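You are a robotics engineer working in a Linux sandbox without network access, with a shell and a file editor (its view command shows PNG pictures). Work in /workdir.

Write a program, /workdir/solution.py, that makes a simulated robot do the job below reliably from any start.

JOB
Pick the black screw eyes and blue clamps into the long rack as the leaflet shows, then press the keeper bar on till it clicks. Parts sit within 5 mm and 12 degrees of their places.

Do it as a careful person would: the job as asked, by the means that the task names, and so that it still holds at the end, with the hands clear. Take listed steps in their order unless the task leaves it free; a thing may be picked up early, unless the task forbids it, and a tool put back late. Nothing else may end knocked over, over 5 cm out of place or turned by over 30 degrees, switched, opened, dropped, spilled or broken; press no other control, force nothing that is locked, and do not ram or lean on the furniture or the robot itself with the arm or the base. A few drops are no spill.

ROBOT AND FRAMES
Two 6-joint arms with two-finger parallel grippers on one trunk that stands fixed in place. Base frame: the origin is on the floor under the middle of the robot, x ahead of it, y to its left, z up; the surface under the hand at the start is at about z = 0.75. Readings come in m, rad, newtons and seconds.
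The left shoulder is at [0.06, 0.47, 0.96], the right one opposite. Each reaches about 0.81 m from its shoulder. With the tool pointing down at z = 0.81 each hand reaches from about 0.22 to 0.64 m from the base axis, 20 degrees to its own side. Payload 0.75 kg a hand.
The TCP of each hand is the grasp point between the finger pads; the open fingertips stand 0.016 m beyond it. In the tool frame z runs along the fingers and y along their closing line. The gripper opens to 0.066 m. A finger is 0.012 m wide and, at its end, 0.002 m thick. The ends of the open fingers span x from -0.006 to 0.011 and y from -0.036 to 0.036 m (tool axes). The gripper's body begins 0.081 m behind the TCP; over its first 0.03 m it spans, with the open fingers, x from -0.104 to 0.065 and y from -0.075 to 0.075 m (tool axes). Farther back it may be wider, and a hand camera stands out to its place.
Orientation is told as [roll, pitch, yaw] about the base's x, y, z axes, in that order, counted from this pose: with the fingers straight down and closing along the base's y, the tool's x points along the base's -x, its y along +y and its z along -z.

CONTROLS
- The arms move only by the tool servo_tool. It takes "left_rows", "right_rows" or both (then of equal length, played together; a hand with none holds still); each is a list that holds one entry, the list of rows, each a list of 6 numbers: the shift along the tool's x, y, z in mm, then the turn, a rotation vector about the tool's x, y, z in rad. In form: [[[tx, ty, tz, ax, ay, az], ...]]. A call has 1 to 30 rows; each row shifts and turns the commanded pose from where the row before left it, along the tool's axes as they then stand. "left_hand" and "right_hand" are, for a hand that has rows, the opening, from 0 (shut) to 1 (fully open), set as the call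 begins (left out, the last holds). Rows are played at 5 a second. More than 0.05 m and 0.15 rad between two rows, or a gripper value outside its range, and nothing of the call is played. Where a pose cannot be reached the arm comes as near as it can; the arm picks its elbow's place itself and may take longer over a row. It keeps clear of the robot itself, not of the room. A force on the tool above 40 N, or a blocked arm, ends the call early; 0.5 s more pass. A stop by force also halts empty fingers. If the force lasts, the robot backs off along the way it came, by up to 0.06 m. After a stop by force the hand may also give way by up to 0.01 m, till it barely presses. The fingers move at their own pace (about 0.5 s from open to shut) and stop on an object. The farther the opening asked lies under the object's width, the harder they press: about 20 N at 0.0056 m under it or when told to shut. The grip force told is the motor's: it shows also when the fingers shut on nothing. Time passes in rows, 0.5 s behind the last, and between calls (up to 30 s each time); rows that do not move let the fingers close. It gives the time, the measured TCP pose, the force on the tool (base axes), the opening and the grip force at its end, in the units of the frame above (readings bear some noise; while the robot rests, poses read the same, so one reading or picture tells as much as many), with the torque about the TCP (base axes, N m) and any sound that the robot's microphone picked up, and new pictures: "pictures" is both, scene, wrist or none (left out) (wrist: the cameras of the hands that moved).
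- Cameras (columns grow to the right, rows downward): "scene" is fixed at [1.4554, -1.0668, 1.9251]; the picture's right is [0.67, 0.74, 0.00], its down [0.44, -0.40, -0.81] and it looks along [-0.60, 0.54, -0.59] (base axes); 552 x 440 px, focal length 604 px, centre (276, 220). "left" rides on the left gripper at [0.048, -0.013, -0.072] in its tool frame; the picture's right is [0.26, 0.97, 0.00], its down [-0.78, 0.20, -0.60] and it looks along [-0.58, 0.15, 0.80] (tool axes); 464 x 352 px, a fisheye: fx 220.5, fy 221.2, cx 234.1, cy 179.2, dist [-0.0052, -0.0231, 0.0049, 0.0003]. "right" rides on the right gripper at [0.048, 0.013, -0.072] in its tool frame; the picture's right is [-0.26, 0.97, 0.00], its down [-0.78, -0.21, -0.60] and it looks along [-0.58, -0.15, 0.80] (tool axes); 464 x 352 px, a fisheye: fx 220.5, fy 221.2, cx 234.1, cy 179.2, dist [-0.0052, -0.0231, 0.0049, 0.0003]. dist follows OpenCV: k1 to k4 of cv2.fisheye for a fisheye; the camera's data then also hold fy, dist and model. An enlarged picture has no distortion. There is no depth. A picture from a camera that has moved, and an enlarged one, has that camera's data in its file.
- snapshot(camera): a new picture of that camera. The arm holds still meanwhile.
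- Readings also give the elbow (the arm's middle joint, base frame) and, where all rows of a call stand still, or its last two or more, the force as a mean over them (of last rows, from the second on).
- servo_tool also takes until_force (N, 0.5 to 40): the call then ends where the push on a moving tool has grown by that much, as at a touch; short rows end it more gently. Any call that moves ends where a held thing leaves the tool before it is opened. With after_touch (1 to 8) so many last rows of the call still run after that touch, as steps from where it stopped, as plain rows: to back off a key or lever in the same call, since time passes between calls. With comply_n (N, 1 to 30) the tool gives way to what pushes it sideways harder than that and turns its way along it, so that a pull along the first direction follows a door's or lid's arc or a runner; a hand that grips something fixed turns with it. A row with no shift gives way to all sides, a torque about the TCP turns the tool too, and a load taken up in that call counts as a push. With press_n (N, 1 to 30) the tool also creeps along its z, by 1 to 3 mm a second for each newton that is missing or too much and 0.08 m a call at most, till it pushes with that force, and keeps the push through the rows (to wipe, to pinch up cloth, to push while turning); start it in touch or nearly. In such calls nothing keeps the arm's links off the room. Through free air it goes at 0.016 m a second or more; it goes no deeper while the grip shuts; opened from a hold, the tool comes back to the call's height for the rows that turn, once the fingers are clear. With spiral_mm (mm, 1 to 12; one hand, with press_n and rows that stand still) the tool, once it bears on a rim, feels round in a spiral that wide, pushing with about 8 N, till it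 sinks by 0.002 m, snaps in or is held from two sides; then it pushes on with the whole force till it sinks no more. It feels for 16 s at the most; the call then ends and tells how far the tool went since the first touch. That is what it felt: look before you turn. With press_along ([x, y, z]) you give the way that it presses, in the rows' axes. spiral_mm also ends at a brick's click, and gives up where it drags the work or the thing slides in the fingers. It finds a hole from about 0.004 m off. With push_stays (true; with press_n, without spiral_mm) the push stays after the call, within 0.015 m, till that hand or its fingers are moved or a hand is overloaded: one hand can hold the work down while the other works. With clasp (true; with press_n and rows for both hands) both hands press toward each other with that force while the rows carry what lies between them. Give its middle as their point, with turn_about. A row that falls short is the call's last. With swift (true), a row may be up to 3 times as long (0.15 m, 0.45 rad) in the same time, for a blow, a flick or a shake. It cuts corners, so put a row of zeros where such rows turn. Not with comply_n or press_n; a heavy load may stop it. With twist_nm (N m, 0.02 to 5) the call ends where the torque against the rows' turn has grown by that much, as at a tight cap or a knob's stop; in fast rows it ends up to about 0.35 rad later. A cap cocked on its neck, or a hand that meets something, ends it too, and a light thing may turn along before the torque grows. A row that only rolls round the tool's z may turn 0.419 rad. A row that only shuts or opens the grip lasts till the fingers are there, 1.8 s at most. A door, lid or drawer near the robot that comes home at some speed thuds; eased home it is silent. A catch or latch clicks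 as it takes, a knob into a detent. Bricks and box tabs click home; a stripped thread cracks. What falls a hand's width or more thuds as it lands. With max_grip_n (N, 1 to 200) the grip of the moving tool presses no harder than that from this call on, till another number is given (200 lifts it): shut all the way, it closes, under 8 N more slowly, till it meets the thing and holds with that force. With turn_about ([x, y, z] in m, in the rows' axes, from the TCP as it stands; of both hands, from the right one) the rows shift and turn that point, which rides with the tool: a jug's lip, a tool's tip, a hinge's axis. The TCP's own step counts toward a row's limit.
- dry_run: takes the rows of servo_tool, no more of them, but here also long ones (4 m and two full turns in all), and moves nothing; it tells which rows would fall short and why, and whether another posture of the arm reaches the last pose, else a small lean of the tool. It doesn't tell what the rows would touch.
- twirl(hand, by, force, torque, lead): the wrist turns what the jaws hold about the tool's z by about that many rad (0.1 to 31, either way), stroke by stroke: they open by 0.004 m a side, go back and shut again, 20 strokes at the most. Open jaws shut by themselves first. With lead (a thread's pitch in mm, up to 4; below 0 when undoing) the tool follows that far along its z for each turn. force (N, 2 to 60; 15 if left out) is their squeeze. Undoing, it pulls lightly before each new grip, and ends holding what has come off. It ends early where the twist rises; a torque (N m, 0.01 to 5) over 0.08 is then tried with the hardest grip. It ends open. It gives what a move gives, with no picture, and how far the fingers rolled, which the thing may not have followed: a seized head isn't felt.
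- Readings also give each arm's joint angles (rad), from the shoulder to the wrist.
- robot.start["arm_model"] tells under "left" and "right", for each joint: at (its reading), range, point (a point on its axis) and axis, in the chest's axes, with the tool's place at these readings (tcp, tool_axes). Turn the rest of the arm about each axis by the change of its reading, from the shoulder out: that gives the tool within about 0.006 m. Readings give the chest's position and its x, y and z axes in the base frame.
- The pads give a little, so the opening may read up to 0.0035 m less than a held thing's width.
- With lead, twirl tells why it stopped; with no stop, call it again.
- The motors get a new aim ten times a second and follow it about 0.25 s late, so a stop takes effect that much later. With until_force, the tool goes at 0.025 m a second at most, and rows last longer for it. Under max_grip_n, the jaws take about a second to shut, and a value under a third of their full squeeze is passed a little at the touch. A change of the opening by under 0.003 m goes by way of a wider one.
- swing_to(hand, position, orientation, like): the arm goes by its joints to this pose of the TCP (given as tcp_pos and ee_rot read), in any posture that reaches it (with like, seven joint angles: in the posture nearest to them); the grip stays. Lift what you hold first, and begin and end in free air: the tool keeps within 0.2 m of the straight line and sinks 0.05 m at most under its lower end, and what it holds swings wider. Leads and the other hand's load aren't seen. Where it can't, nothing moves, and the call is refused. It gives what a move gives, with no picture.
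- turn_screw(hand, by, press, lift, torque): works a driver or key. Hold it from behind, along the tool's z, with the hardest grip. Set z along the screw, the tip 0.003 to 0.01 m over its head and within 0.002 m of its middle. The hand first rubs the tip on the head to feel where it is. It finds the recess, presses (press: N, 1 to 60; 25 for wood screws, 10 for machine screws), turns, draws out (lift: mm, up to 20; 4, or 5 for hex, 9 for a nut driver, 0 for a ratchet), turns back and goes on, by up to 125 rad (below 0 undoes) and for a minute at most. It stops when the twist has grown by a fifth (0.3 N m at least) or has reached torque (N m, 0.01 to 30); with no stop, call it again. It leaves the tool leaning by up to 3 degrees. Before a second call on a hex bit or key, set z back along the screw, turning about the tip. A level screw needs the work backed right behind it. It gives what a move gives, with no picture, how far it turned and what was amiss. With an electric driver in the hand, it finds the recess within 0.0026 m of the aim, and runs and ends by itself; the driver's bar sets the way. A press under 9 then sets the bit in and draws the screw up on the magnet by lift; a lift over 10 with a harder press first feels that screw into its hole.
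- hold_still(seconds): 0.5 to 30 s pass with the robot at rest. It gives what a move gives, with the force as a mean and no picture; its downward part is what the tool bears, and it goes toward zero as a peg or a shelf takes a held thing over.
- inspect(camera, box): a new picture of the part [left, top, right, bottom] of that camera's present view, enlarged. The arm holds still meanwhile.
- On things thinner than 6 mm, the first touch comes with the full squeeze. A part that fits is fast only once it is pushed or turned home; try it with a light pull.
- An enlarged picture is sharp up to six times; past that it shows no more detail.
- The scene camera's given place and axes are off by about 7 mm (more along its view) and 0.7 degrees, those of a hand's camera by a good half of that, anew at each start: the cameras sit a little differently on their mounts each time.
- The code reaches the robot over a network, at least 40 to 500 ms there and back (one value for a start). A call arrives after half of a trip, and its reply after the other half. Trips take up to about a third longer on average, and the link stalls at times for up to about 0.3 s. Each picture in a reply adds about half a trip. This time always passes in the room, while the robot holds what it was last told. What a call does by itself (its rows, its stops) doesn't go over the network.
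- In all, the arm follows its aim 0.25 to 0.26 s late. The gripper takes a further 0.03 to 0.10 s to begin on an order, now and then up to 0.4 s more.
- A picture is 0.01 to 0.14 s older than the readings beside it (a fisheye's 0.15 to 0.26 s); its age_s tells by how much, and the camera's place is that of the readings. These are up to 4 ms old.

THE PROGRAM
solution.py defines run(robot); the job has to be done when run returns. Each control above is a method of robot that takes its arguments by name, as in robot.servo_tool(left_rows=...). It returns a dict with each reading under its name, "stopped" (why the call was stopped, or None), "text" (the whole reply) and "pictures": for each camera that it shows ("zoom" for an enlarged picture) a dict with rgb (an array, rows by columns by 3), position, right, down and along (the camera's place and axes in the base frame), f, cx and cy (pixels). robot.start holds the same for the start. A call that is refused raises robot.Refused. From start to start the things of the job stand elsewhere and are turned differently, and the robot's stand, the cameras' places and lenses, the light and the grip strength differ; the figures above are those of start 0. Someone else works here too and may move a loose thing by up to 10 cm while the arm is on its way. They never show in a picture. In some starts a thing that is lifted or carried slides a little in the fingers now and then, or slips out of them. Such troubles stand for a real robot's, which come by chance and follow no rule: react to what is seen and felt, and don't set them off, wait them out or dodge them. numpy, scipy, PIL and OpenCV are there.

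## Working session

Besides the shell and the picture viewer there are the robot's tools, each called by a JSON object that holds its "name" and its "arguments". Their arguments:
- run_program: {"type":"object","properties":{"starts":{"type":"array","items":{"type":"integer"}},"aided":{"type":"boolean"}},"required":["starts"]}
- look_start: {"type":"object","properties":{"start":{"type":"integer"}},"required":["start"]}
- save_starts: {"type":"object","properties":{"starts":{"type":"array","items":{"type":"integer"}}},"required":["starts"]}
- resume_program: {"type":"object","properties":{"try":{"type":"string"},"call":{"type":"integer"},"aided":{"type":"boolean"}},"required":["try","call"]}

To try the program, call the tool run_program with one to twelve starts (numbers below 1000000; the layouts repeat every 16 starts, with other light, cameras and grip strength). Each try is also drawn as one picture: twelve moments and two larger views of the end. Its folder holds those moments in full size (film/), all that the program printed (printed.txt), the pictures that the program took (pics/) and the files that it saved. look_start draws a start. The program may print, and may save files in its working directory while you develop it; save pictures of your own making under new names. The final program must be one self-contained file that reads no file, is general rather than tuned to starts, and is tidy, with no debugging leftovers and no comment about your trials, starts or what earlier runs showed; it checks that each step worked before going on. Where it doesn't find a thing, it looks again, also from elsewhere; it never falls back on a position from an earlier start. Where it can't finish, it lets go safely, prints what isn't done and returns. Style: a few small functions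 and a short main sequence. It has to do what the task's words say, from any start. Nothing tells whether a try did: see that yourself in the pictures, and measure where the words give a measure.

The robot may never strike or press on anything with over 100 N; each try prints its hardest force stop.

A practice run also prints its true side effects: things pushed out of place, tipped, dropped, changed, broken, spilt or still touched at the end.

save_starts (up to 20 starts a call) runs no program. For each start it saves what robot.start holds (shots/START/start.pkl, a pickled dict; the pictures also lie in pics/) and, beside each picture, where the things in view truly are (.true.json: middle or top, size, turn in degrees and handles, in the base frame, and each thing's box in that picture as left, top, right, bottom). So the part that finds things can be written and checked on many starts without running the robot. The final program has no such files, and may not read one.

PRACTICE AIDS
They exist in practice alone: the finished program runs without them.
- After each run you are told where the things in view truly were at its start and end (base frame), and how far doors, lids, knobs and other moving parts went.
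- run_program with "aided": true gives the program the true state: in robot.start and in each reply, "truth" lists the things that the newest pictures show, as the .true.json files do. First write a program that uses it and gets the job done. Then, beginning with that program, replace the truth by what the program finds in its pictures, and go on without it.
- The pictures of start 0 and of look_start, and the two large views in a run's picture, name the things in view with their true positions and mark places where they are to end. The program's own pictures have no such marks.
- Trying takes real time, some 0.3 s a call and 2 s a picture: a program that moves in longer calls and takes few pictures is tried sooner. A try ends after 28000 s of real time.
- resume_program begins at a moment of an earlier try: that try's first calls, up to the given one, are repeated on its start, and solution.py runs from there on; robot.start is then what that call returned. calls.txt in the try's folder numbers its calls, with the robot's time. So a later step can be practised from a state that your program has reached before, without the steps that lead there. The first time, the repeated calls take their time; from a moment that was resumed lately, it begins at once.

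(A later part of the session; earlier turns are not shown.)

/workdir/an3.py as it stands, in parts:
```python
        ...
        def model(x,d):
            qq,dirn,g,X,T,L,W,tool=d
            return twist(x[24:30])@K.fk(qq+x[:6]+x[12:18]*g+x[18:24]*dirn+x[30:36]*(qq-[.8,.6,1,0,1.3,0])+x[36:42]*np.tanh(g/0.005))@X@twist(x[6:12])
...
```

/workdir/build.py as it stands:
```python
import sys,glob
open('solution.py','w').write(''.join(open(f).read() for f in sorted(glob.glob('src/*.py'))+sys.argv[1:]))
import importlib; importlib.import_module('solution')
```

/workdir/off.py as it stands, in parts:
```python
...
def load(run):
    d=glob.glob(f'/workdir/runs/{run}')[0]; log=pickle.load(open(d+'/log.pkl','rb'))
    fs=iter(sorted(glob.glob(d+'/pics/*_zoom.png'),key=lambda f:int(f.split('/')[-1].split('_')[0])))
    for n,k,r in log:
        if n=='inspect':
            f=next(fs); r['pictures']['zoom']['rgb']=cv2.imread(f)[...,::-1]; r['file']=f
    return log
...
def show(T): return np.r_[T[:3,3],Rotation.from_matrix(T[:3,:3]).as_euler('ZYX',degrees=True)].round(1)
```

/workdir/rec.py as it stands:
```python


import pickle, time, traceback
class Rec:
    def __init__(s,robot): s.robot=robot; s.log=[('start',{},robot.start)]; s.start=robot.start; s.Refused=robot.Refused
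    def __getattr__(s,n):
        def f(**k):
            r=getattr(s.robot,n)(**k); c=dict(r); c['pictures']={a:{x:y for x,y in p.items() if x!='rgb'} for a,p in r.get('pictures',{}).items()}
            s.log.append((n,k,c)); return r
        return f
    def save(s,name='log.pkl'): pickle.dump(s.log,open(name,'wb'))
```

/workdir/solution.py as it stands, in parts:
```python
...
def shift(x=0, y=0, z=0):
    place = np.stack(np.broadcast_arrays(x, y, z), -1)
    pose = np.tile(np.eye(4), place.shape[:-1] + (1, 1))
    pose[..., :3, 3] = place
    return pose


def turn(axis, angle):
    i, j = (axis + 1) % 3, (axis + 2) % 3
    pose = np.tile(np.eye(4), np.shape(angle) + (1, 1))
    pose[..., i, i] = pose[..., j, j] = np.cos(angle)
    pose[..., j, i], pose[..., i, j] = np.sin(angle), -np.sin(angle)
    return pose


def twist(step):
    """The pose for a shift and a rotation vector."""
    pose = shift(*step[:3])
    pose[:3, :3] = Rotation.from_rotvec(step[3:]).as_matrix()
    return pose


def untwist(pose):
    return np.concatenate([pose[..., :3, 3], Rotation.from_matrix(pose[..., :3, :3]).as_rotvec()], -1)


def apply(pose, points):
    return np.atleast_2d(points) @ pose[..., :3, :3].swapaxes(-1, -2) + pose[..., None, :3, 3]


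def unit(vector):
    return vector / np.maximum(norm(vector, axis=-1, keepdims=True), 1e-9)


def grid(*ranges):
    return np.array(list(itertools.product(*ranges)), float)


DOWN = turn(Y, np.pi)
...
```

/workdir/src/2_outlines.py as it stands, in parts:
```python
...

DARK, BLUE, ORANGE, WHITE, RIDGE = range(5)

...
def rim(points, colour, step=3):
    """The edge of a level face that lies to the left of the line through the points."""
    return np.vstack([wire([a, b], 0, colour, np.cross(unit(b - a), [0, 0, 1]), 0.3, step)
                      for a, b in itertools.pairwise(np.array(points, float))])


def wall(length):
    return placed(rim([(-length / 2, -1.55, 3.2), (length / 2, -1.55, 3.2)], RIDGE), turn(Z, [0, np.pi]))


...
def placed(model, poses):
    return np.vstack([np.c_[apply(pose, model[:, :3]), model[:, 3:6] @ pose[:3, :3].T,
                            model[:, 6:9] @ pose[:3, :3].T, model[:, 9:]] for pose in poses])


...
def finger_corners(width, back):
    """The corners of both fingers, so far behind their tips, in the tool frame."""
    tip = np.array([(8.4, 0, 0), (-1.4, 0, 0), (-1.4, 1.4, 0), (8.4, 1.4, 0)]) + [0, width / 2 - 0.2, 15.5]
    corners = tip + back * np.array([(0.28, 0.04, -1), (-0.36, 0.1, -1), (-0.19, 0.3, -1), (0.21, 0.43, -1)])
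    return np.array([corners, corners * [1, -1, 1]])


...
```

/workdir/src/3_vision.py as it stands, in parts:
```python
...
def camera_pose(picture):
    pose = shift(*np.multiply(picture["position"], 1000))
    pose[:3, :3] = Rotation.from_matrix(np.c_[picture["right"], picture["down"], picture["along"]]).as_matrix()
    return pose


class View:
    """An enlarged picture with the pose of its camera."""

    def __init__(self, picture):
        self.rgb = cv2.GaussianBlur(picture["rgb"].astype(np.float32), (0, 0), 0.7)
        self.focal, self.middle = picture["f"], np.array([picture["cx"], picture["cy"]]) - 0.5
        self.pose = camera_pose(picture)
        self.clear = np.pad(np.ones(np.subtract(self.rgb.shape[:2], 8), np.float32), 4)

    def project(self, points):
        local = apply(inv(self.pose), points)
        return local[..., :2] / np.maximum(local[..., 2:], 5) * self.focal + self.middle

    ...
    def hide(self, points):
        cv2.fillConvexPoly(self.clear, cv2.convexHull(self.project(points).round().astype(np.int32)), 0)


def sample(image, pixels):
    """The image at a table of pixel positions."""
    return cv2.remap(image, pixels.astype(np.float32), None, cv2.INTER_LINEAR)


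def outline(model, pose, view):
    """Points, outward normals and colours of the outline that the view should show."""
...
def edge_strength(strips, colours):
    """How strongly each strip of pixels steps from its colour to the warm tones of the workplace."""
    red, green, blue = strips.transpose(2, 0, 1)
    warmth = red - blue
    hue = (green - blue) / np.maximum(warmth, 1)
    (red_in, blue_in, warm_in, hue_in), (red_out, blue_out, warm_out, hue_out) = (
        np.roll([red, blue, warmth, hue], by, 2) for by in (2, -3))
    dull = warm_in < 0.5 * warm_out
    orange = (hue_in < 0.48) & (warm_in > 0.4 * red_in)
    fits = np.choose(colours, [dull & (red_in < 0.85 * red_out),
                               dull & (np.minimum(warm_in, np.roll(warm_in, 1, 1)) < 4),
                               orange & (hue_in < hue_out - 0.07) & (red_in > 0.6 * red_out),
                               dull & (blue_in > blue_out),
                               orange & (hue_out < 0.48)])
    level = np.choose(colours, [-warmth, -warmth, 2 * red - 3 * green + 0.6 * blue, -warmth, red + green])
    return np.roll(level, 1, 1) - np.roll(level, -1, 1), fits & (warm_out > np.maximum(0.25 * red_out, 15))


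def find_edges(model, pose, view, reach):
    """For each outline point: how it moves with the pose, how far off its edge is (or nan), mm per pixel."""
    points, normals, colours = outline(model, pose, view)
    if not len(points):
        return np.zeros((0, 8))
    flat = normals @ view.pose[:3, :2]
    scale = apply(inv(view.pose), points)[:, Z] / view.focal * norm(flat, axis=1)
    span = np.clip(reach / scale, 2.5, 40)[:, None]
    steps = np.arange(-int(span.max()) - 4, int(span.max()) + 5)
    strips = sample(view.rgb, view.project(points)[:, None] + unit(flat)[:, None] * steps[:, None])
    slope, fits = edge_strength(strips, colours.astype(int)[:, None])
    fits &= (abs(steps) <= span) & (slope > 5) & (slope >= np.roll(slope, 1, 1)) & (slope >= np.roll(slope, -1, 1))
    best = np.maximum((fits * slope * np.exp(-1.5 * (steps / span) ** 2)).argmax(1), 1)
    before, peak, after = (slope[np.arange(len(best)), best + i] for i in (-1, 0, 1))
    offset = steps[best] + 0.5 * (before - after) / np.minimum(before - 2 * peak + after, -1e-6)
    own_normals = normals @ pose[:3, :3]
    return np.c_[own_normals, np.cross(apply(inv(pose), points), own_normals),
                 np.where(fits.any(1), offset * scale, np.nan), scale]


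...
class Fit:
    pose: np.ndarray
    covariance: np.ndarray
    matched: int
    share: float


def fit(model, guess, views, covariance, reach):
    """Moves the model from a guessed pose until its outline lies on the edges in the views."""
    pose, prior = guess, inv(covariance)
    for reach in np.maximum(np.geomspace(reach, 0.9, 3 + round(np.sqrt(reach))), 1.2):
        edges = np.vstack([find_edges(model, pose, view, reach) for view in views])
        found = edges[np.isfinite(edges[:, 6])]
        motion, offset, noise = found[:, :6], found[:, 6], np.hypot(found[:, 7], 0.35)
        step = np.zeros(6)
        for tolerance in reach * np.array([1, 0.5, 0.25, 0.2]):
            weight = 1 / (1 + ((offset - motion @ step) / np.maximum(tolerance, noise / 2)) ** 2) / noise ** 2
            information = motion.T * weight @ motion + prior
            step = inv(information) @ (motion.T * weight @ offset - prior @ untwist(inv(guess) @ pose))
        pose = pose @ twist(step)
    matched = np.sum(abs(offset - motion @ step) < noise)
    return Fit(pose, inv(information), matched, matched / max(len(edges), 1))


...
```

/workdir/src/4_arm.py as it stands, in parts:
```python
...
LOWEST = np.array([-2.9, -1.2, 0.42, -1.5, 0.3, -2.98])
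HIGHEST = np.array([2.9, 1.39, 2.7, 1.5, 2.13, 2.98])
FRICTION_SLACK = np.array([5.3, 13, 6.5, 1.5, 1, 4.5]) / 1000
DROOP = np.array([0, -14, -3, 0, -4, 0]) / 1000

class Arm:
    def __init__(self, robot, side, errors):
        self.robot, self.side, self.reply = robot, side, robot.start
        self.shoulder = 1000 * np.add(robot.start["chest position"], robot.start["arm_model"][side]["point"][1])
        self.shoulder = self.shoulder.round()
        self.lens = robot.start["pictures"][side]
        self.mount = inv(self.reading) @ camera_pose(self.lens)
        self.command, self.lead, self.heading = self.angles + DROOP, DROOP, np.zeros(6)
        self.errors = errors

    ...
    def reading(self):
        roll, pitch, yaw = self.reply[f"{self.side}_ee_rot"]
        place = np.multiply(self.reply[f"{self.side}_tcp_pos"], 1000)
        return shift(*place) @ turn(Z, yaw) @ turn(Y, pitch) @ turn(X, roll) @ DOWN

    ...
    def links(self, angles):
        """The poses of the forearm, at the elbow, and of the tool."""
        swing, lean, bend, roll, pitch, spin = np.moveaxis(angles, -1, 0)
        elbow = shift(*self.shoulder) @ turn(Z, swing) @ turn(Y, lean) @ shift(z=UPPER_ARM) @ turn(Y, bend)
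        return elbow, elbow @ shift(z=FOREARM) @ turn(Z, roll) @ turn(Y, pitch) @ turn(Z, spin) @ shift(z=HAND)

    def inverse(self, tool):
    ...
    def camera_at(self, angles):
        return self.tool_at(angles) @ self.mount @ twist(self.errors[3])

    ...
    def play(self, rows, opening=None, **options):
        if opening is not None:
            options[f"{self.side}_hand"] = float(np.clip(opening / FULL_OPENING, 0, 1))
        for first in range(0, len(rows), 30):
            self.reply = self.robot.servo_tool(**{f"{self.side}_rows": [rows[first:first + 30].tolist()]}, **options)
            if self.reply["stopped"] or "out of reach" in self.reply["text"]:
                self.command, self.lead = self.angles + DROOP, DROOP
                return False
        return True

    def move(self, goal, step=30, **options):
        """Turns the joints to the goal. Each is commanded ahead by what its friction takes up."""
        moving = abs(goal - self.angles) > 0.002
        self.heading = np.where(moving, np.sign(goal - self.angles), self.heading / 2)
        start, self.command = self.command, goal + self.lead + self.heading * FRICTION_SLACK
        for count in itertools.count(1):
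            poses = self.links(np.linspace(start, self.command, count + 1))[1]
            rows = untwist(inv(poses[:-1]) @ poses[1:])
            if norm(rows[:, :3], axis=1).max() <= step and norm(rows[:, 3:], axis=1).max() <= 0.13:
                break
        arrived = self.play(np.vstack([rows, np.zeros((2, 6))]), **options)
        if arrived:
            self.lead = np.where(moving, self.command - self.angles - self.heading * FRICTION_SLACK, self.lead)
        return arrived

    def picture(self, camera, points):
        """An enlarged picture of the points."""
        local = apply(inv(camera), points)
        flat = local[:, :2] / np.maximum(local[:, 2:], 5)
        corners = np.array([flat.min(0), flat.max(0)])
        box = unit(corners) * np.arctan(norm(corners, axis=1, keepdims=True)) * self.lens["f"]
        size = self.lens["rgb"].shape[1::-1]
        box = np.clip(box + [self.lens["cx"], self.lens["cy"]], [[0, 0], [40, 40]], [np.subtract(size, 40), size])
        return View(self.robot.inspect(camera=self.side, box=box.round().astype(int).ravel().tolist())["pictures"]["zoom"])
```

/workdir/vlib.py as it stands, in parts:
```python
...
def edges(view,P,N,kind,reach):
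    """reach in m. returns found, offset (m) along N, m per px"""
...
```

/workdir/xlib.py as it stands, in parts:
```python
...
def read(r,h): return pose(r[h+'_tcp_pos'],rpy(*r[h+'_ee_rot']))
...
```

View /workdir/tmp/a.png

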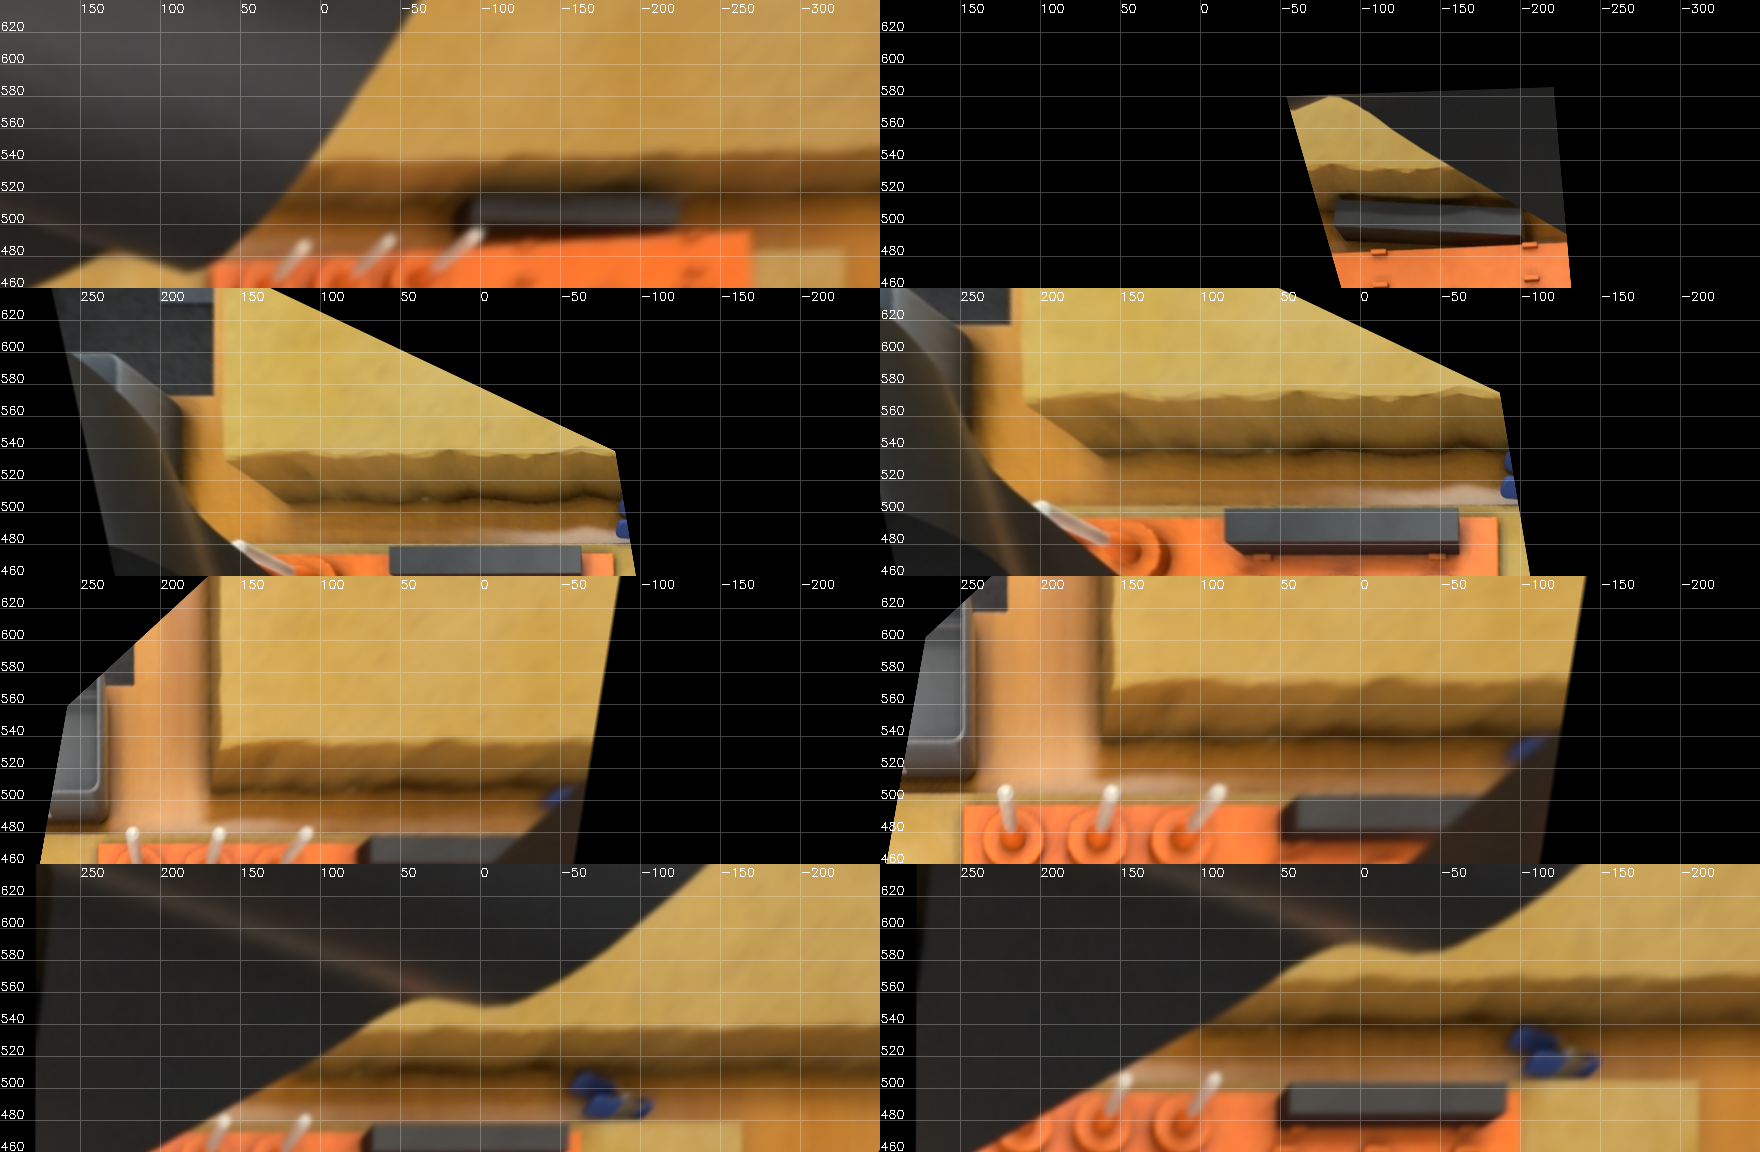

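```bash
cd /workdir
python - <<'E'
s=open('src/2_outlines.py').read()
s=s.replace('DARK, BLUE, ORANGE, WHITE, RIDGE = range(5)','DARK, BLUE, ORANGE, WHITE, YELLOW, LIT = range(6)').replace('RIDGE','LIT')
s=s.replace('def wall(','''def sheet_of(length, width, colour):
    corners = np.array([(1, 1, 0), (-1, 1, 0), (-1, -1, 0), (1, -1, 0), (1, 1, 0)]) * [length / 2, width / 2, 0]
    return rim(corners, colour, 8)


def wall(''')
s+='''PAD_MODEL = sheet_of(220, 560, YELLOW)
FOAM_MODEL = rim([(0, 50, 0), (0, -250, 0)], LIT, 8)
PANEL = shift(-96) @ turn(Y, np.radians(-62)) @ shift(148)
LEAFLET_MODEL = np.vstack([sheet_of(193, 420, WHITE), placed(sheet_of(297, 420, WHITE), [PANEL])])
'''
open('src/2_outlines.py','w').write(s)

s=open('src/3_vision.py').read()
s=s.replace('''    def __init__(self, picture):''','''    def __init__(self, picture, pose):''').replace('self.pose = camera_pose(picture)','self.pose = pose')
s=s.replace('''                               orange & (hue_out < 0.48)])
    level = np.choose(colours, [-warmth, -warmth, 2 * red - 3 * green + 0.6 * blue, -warmth, red + green])''','''                               (hue_in > hue_out + 0.04) & (warm_in > 0.25 * red_in) & (hue_out > 0.42),
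                               (abs(hue_in - hue_out) < 0.2) & (warm_in > 0.3 * red_in)])
    level = np.choose(colours, [-warmth, -warmth, 2 * red - 3 * green + 0.6 * blue, -warmth, 250 * hue, red + green])''')
s=s.replace('''"""For each outline point: how it moves with the pose, how far off its edge is (or nan), mm per pixel."""''','''"""For each outline point: how it moves with the pose, how far off its edge is (or nan),
    how much a pixel is there, and what it counts for among the points that cover it."""''').replace('np.zeros((0, 8))','np.zeros((0, 9))')
s=s.replace('''    flat = normals @ view.pose[:3, :2]
''','''    pixels, flat = view.project(points), normals @ view.pose[:3, :2]
''').replace('view.project(points)[:, None] + unit','pixels[:, None] + unit')
s=s.replace('''    own_normals = normals @ pose[:3, :3]
''','''    own_normals = normals @ pose[:3, :3]
    _, cell, crowd = np.unique((pixels * scale.mean() // 1.2) @ [1, 1e4], return_inverse=True, return_counts=True)
''').replace('np.nan), scale]','np.nan), scale, 1 / crowd[cell]]')
s=s.replace('''    matched = np.sum(abs(offset - motion @ step) < noise)
    return Fit(pose, inv(information), matched, matched / max(len(edges), 1))''','''    matched = found[abs(offset - motion @ step) < noise, 8].sum()
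    return Fit(pose, inv(information), matched, matched / max(edges[:, 8].sum(), 1))


def best_fit(model, guesses, *details):
    return max((fit(model, guess, *details) for guess in guesses), key=lambda found: found.matched * found.share ** 0.5)''').replace('matched: int','matched: float')
s=s.replace('covariance, reach):','covariance, reach, rough=0.35):').replace('np.hypot(found[:, 7], 0.35)','np.hypot(found[:, 7], rough)').replace('np.geomspace(reach, 0.9, 3 + round(np.sqrt(reach))), 1.2)','np.geomspace(reach, 2.5 * rough, 3 + round(np.sqrt(reach))), 3.5 * rough)')
s+='''

def colour_mask(view, colour):
    red, green, blue = view.rgb.transpose(2, 0, 1)
    masks = {DARK: (red - blue < np.maximum(0.3 * red, 18)) & (blue < red + 25) & (red < 115),
             BLUE: blue > np.maximum(1.3 * red, red + 14),
             ORANGE: (red - blue > 0.4 * red + 10) & (green - blue < 0.47 * (red - blue))}
    return masks[colour] * view.clear


def likely_poses(model, poses, view, count):
    """The poses at which the model best covers its colour in the view, each slid to where it does."""
    mask = cv2.GaussianBlur(colour_mask(view, model[0, 11]), (0, 0), view.focal / norm((poses[0] - view.pose)[:3, 3]))
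    slides = grid(range(-27, 28, 3), range(-27, 28, 3), [0])
    moves = view.project(poses[0, :3, 3] + slides) - view.project(poses[0, :3, 3])
    scores = np.zeros((len(poses), len(slides)))
    for score, pose in zip(scores, poses):
        points, normals, _ = outline(model, pose, view)
        if len(points):
            inner, outer = (sample(mask, view.project(points + by * normals) + moves[:, None]) for by in (-1.6, 2.4))
            score += (inner - outer - 0.2).sum(1)
    return [shift(*slides[scores[i].argmax()]) @ poses[i] for i in np.argsort(-scores.max(1))[:count]]
'''
open('src/3_vision.py','w').write(s)

s=open('src/4_arm.py').read()
a=s.index('    def move(')
s=s[:a]+'''    def move(self, goal, step=30, **options):
        """Turns the joints to the goal. Each is commanded ahead by what its friction takes up."""
        change = goal - self.angles
        slack = np.sign(change) * (abs(change) > LEAST_TURN) * FRICTION_SLACK
        start, self.command = self.command, goal + self.lead + slack
        for count in itertools.count(1):
            poses = self.links(np.linspace(start, self.command, count + 1))[1]
            rows = untwist(inv(poses[:-1]) @ poses[1:])
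            if norm(rows[:, :3], axis=1).max() <= step and norm(rows[:, 3:], axis=1).max() <= 0.13:
                break
        arrived = self.play(np.vstack([rows, np.zeros((1, 6))]), **options)
        if arrived:
            trust = np.clip(0.35 + 2 * abs(change).max(), 0, 0.9)
            self.lead = np.clip(self.lead + trust * (goal - self.angles), -0.05, 0.05)
        return arrived

    def picture(self, points):
        """An enlarged picture of the points, with the fingers masked."""
        camera = self.camera_at(self.angles)
        local = apply(inv(camera), points)
        flat = local[:, :2] / np.maximum(local[:, 2:], 5)
        corners = np.clip([flat.min(0), flat.max(0)], [-1.3, -1.15], [1.3, 0.7])
        box = unit(corners) * np.arctan(norm(corners, axis=1, keepdims=True)) * self.lens["f"]
        size = self.lens["rgb"].shape[1::-1]
        box = np.clip(box + [self.lens["cx"], self.lens["cy"]], [[0, 0], [40, 40]], [np.subtract(size, 40), size])
        reply = self.robot.inspect(camera=self.side, box=box.round().astype(int).ravel().tolist())
        view = View(reply["pictures"]["zoom"], camera)
        for finger in np.concatenate([finger_corners(self.width, back) for back in (-1.5, 80)], 1):
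            view.hide(apply(self.tool, finger))
        return view
'''
s=s.replace('DROOP = np','LEAST_TURN = np.array([1.2, 2.5, 3, 2, 2, 3]) / 1000\nDROOP = np',1).replace('self.command, self.lead, self.heading = self.angles + DROOP, DROOP, np.zeros(6)','self.command, self.lead = self.angles + DROOP, DROOP')
open('src/4_arm.py','w').write(s)
E
cat > e8.py <<'E'
def run(robot):
    robot=Rec(robot); out=[]; rng=np.random.default_rng(1)
    arms=[Arm(robot,h,np.zeros((4,6))) for h in('left','right')]
    try:
      for a,b,s in ((arms[0],arms[1],1),(arms[1],arms[0],-1)):
        b.move(b.inverse(shift(*b.reading[:2,3],1100)@DOWN)); b.move(b.inverse(shift(300,-420*s,1120)@DOWN))
        a.move(a.inverse(shift(330,100*s,880)@DOWN),opening=15)
        for i in range(260 if s>0 else 60):
            T=shift(rng.uniform(160,290),s*rng.uniform(0,480),rng.uniform(760,880))@twist(np.r_[0,0,0,rng.normal(0,.25,2),0])@turn(Z,rng.uniform(-3.1,3.1))@DOWN
            q=a.inverse(T)
            if (q<LOWEST).any() or (q>HIGHEST).any(): continue
            C=a.links(a.command)[1]; V=a.inverse(shift(120,0,20)@T); P=np.concatenate([a.links(np.linspace(a.command,V,4))[1],[T]])
            r=robot.dry_run(**{a.side+'_rows':[untwist(inv(P[:-1])@P[1:]).tolist()]}); out.append((a.side,T,r['text']))
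    finally: robot.save(); pickle.dump(out,open('moves.pkl','wb'))
E
python build.py rec.py e8.py
```

```text
(no output)
```

{"name": "run_program", "arguments": {"starts": [10], "aided": true}}

```text
start 10: the program ran to its end; ended at 34 s after 284 calls; force stops 0; side effects: none; picture: runs/013_start10/film.png
truly, at the start (base frame, m): peg rack middle [0.388, 0.08, 0.789], turned -90.0 degrees; black screw eye middle [0.381, 0.308, 0.764], turned -15.0 degrees; black screw eye middle [0.297, 0.29, 0.764], turned 99.0 degrees; black screw eye middle [0.21, -0.09, 0.753], turned 81.0 degrees; blue spring clamp middle [0.225, 0.036, 0.756], turned -82.0 degrees; blue spring clamp middle [0.264, 0.146, 0.767], turned -89.0 degrees; blue spring clamp middle [0.296, 0.06, 0.767], turned -105.0 degrees; keeper bar middle [0.425, 0.0, 0.775], turned -90.0 degrees; clamp lever middle [0.281, 0.064, 0.767], turned to -0.0 degrees (shut 0.0, open 27.0); test pad middle [0.34, 0.08, 0.755], turned -90.0 degrees; clamp lever middle [0.209, 0.033, 0.756], turned to -0.0 degrees (shut 0.0, open 27.0); clamp lever middle [0.249, 0.145, 0.767], turned to -0.0 degrees (shut 0.0, open 27.0); spring clamp middle [0.647, -0.06, 0.796], turned 60.0 degrees; clamp lever middle [0.662, -0.067, 0.796], turned to -0.0 degrees (shut 0.0, open 27.0); screw eye middle [0.646, -0.167, 0.793], turned -75.0 degrees; clamp tray middle [0.512, 0.31, 0.766], turned -90.0 degrees
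truly, at the end (base frame, m): peg rack middle [0.388, 0.08, 0.789], turned -90.0 degrees; black screw eye middle [0.381, 0.308, 0.764], turned -15.0 degrees; black screw eye middle [0.297, 0.29, 0.764], turned 99.0 degrees; black screw eye middle [0.21, -0.09, 0.753], turned 81.0 degrees; blue spring clamp middle [0.225, 0.036, 0.756], turned -82.0 degrees; blue spring clamp middle [0.264, 0.146, 0.767], turned -89.0 degrees; blue spring clamp middle [0.296, 0.06, 0.767], turned -105.0 degrees; keeper bar middle [0.425, 0.0, 0.775], turned -90.0 degrees; clamp lever middle [0.281, 0.064, 0.767], turned to -0.0 degrees (shut 0.0, open 27.0); clamp lever middle [0.209, 0.033, 0.756], turned to -0.0 degrees (shut 0.0, open 27.0); test pad middle [0.34, 0.08, 0.755], turned -90.0 degrees; clamp lever middle [0.249, 0.145, 0.767], turned to -0.0 degrees (shut 0.0, open 27.0); screw eye middle [0.646, -0.167, 0.793], turned -75.0 degrees; spring clamp middle [0.647, -0.06, 0.796], turned 60.0 degrees; clamp lever middle [0.662, -0.067, 0.796], turned to -0.0 degrees (shut 0.0, open 27.0); foam pad middle [0.685, -0.092, 0.77]
truly, parts that move: clamp lever turns from 0 (shut) to 27 (open) degrees: -0 at the start, -0 to -0 on the way, -0 at the end; clamp lever turns from 0 (shut) to 27 (open) degrees: -0 at the start, -0 to -0 on the way, -0 at the end; clamp lever turns from 0 (shut) to 27 (open) degrees: -0 at the start, -0 to -0 on the way, -0 at the end; clamp lever turns from 0 (shut) to 27 (open) degrees: -0 at the start, -0 to -0 on the way, -0 at the end
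```

```bash
cd /workdir; python - <<'E'
import pickle,re,collections
M=pickle.load(open('runs/013_start10/moves.pkl','rb')); print(len(M))
for k,v in collections.Counter(re.sub(r'\d+\.\d+','#',t)[:330] for _,_,t in M).most_common(8): print(v,k)
E
```

```text
278
205 every row is in reach
37 left hand would fall short: row 4 (row 4: the arm would meet the robot's body; short by # m and # rad; no clear posture reaches the last pose from here)
8 left hand would fall short: row 4 (row 4: the arm would meet the robot's body; short by # m and # rad; no clear posture reaches the last pose from here; it does with the tool turned by [-#, #, #] rad about the base axes)
8 right hand would fall short: row 4 (row 4: the arm would meet the robot's body; short by # m and # rad; no clear posture reaches the last pose from here)
7 left hand would fall short: row 4 (row 4: the arm would meet the robot's body; short by # m and # rad; no clear posture reaches the last pose from here; it does with the tool turned by [-#, #, -#] rad about the base axes)
4 left hand would fall short: row 4 (row 4: joint 6 at its end (1 is at the shoulder); short by # m and # rad; another posture of the arm reaches the last pose)
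2 left hand would fall short: row 4 (row 4: the arm would meet the robot's body; short by # m and # rad; no clear posture reaches the last pose from here; it does with the tool turned by [#, #, #] rad about the base axes)
2 left hand would fall short: row 4 (row 4: the arm would meet the robot's body; short by # m and # rad; no clear posture reaches the last pose from here; it does with the tool turned by [#, #, -#] rad about the base axes)
```

```bash
cd /workdir; cat > an13.py <<'E'
from off import *
from scipy.optimize import differential_evolution
import re
M=pickle.load(open('runs/013_start10/moves.pkl','rb'))
print([(t[:110]) for _,T,t in M if 'body' not in t and 'every' not in t and 'joint 6' not in t])
M=[m for m in M if 'body' in m[2] or 'every' in m[2]]
T=np.array([m[1] for m in M]); y=np.array(['body' in m[2] for m in M])*2-1.
def dist(p):
    xf,zt,zb,hx,lx,hy,z0,z1,fx,fy=p
    P=np.vstack([grid((lx,hx),(-hy,hy),np.linspace(z1,z0,8))]+[grid((-fx*s,fx*s),(-fy*s-9,fy*s+9),[16+s*(z0-16)]) for s in np.linspace(0,1,10)])
    Q=apply(T,P); d=np.stack([Q[...,0]-xf,Q[...,2]-zt,zb-Q[...,2]],-1)
    return (norm(np.maximum(d,0),axis=-1)+np.minimum(d.max(-1),0)).min(1)
r=differential_evolution(lambda p:np.logaddexp(0,y*dist(p)/2).sum(),[(130,190),(880,950),(750,860),(10,80),(-110,-10),(30,90),(-100,-50),(-180,-100),(5,50),(5,60)],seed=1,maxiter=150,popsize=10)
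d=dist(r.x); print(r.x,r.fun,np.sort(d[y*d>0]))
E
time python an13.py
```

```text
[]
[ 151.82  880.    752.72   27.79  -50.42   74.8   -98.83 -156.36   45.05   51.04] 50.34249186849273 [-9.31 -9.11 -8.89 -3.59 -2.46 -2.35 -1.59 -1.05 -0.02  0.27  1.93  2.58  4.3   5.25  6.13 19.73]
real	0m13.302s
user	0m12.153s
sys	0m2.514s
```

```bash
cd /workdir; cat > an13.py <<'E'
from off import *
from scipy.optimize import differential_evolution
import re
M=pickle.load(open('runs/013_start10/moves.pkl','rb'))
M=[m for m in M if 'body' in m[2] or 'every' in m[2]]
T=[m[1] for m in M]; y=['body' in m[2] for m in M]
for z,xs in ((740,(238,250,213)),(780,(202,232,200)),(810,(190,222,187)),(840,(185,209,176))):
    for x,yaw in zip(xs,(0,1.57,3.14)):
        for d in(-4,4): T.append(shift(x+d,200,z)@turn(Z,yaw)@DOWN); y.append(d<0)
T=np.array(T); y=np.array(y)*2-1.
def dist(p,arg=False):
    zt,zb=p[:2]; S=p[2:].reshape(-1,4); S=np.vstack([S,S*[1,-1,1,1]])
    Q=apply(T,S[:,:3]); d=np.stack([Q[...,0]-140,Q[...,2]-zt,zb-Q[...,2]],-1)
    d=(norm(np.maximum(d,0),axis=-1)+np.minimum(d.max(-1),0)-S[:,3]); return d.argmin(1) if arg else d.min(1)
for n in(1,2,3):
    r=differential_evolution(lambda p:np.minimum(np.logaddexp(0,y*dist(p)/2),5).sum(),[(820,950),(700,860)]+[(-100,80),(0,80),(-220,16),(0,100)]*n,seed=1,maxiter=400,popsize=12)
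    d=dist(r.x); print(r.x,r.fun,np.sort(d[y*d>0]))
for i in np.flatnonzero(y*d>4): print(i,d[i].round(),show(T[i]@DOWN))
E
time python an13.py
```

```text
[876.07 727.04  -0.41  28.5  -96.17  65.89] 87.75725312293878 [-32.66 -25.78 -20.66 -17.15 -16.42  -7.42  -7.07  -6.48  -5.69  -3.71  -2.35  -0.99  -0.11   0.4    1.98   2.54   2.65   3.1    4.33   4.42   7.09   7.43  11.61  14.82  27.23  28.52]
[ 820.91  785.49    2.89   21.5  -112.53   93.28    2.9    23.7   -14.36   50.89] 41.35717147009768 [-13.35  -7.39  -6.87  -5.08  -3.87  -3.14  -1.45   0.85   2.     2.25   3.17   3.52   4.45   7.78]
[ 820.    728.56   -0.25   33.49  -82.86   73.52    2.62   23.2   -11.56   49.84  -77.98   52.43 -177.95   91.34] 37.547948065770115 [-13.34 -12.23  -4.51  -3.37  -0.75   2.54   2.77   4.99   7.28  20.77]
8 -12.0 [195.6   3.4 837.5 -79.4 -17.   12.8]
66 -5.0 [ 200.6  173.4  826.4 -120.    -3.8    1.5]
80 7.0 [165.5 396.7 872.2  63.8 -11.6 -14.2]
132 -13.0 [220.2 230.8 799.  -96.4  10.1  11.5]
273 21.0 [234. 200. 740.   0.  -0.   0.]
287 5.0 [218. 200. 810.  90.  -0.   0.]
real	0m6.739s
user	0m7.334s
sys	0m0.052s
```

```bash
cd /workdir; sed -i 's/\[(820,950),(700,860)\]/[(740,950),(700,860)]/; s/for n in(1,2,3):/for n,sd in((2,1),(2,2),(2,3),(3,1),(3,2)):/; s/seed=1,maxiter=400/seed=sd,tol=1e-3,maxiter=600/' an13.py; time python an13.py
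```

```text
[ 826.36  732.52    3.72   22.34  -20.98   52.29   -6.27   34.69 -107.12   78.26] 42.138760433630466 [-14.74  -6.5   -4.6   -4.5   -4.    -1.81  -0.31   0.22   1.65   1.98   2.57   2.64   2.77   3.56   7.37  24.14]
[ 815.58  751.47   -0.35   17.6  -114.11  100.      2.59   23.89   -9.29   50.81] 40.98808462200945 [-14.24 -11.89  -5.32  -5.2   -3.4   -2.66  -2.17   0.3    1.18   1.91   2.36   3.43   5.46   8.41]
[ 826.11  794.89   -6.26   34.62 -106.99   78.38    3.74   22.34  -20.74   52.32] 42.11489625748236 [-14.7   -6.45  -4.67  -4.51  -4.    -1.85  -0.4    0.21   1.69   1.94   2.59   2.63   2.74   3.54   7.38  24.03]
[ 818.16  770.85   -0.28   33.64  -80.98   73.48    2.56   23.11   -9.63   49.78  -94.51   57.4  -183.57   89.  ] 37.51512465319197 [-13.17 -11.63  -4.45  -3.16  -1.11   2.61   2.62   5.13   7.4   20.84]
[ 807.8   802.5     1.91   20.76    1.62   49.52  -67.26   55.45 -146.98   76.56   -0.46   34.32  -70.54   73.32] 36.96789665019337 [-12.1   -6.61  -2.97  -1.64  -0.67   0.11   2.33   4.26   7.73   8.49  21.18]
8 -7.0 [195.6   3.4 837.5 -79.4 -17.   12.8]
80 8.0 [165.5 396.7 872.2  63.8 -11.6 -14.2]
132 -12.0 [220.2 230.8 799.  -96.4  10.1  11.5]
273 21.0 [234. 200. 740.   0.  -0.   0.]
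287 8.0 [218. 200. 810.  90.  -0.   0.]
293 4.0 [205. 200. 840.  90.  -0.   0.]
real	0m21.294s
user	0m22.279s
sys	0m0.061s
```

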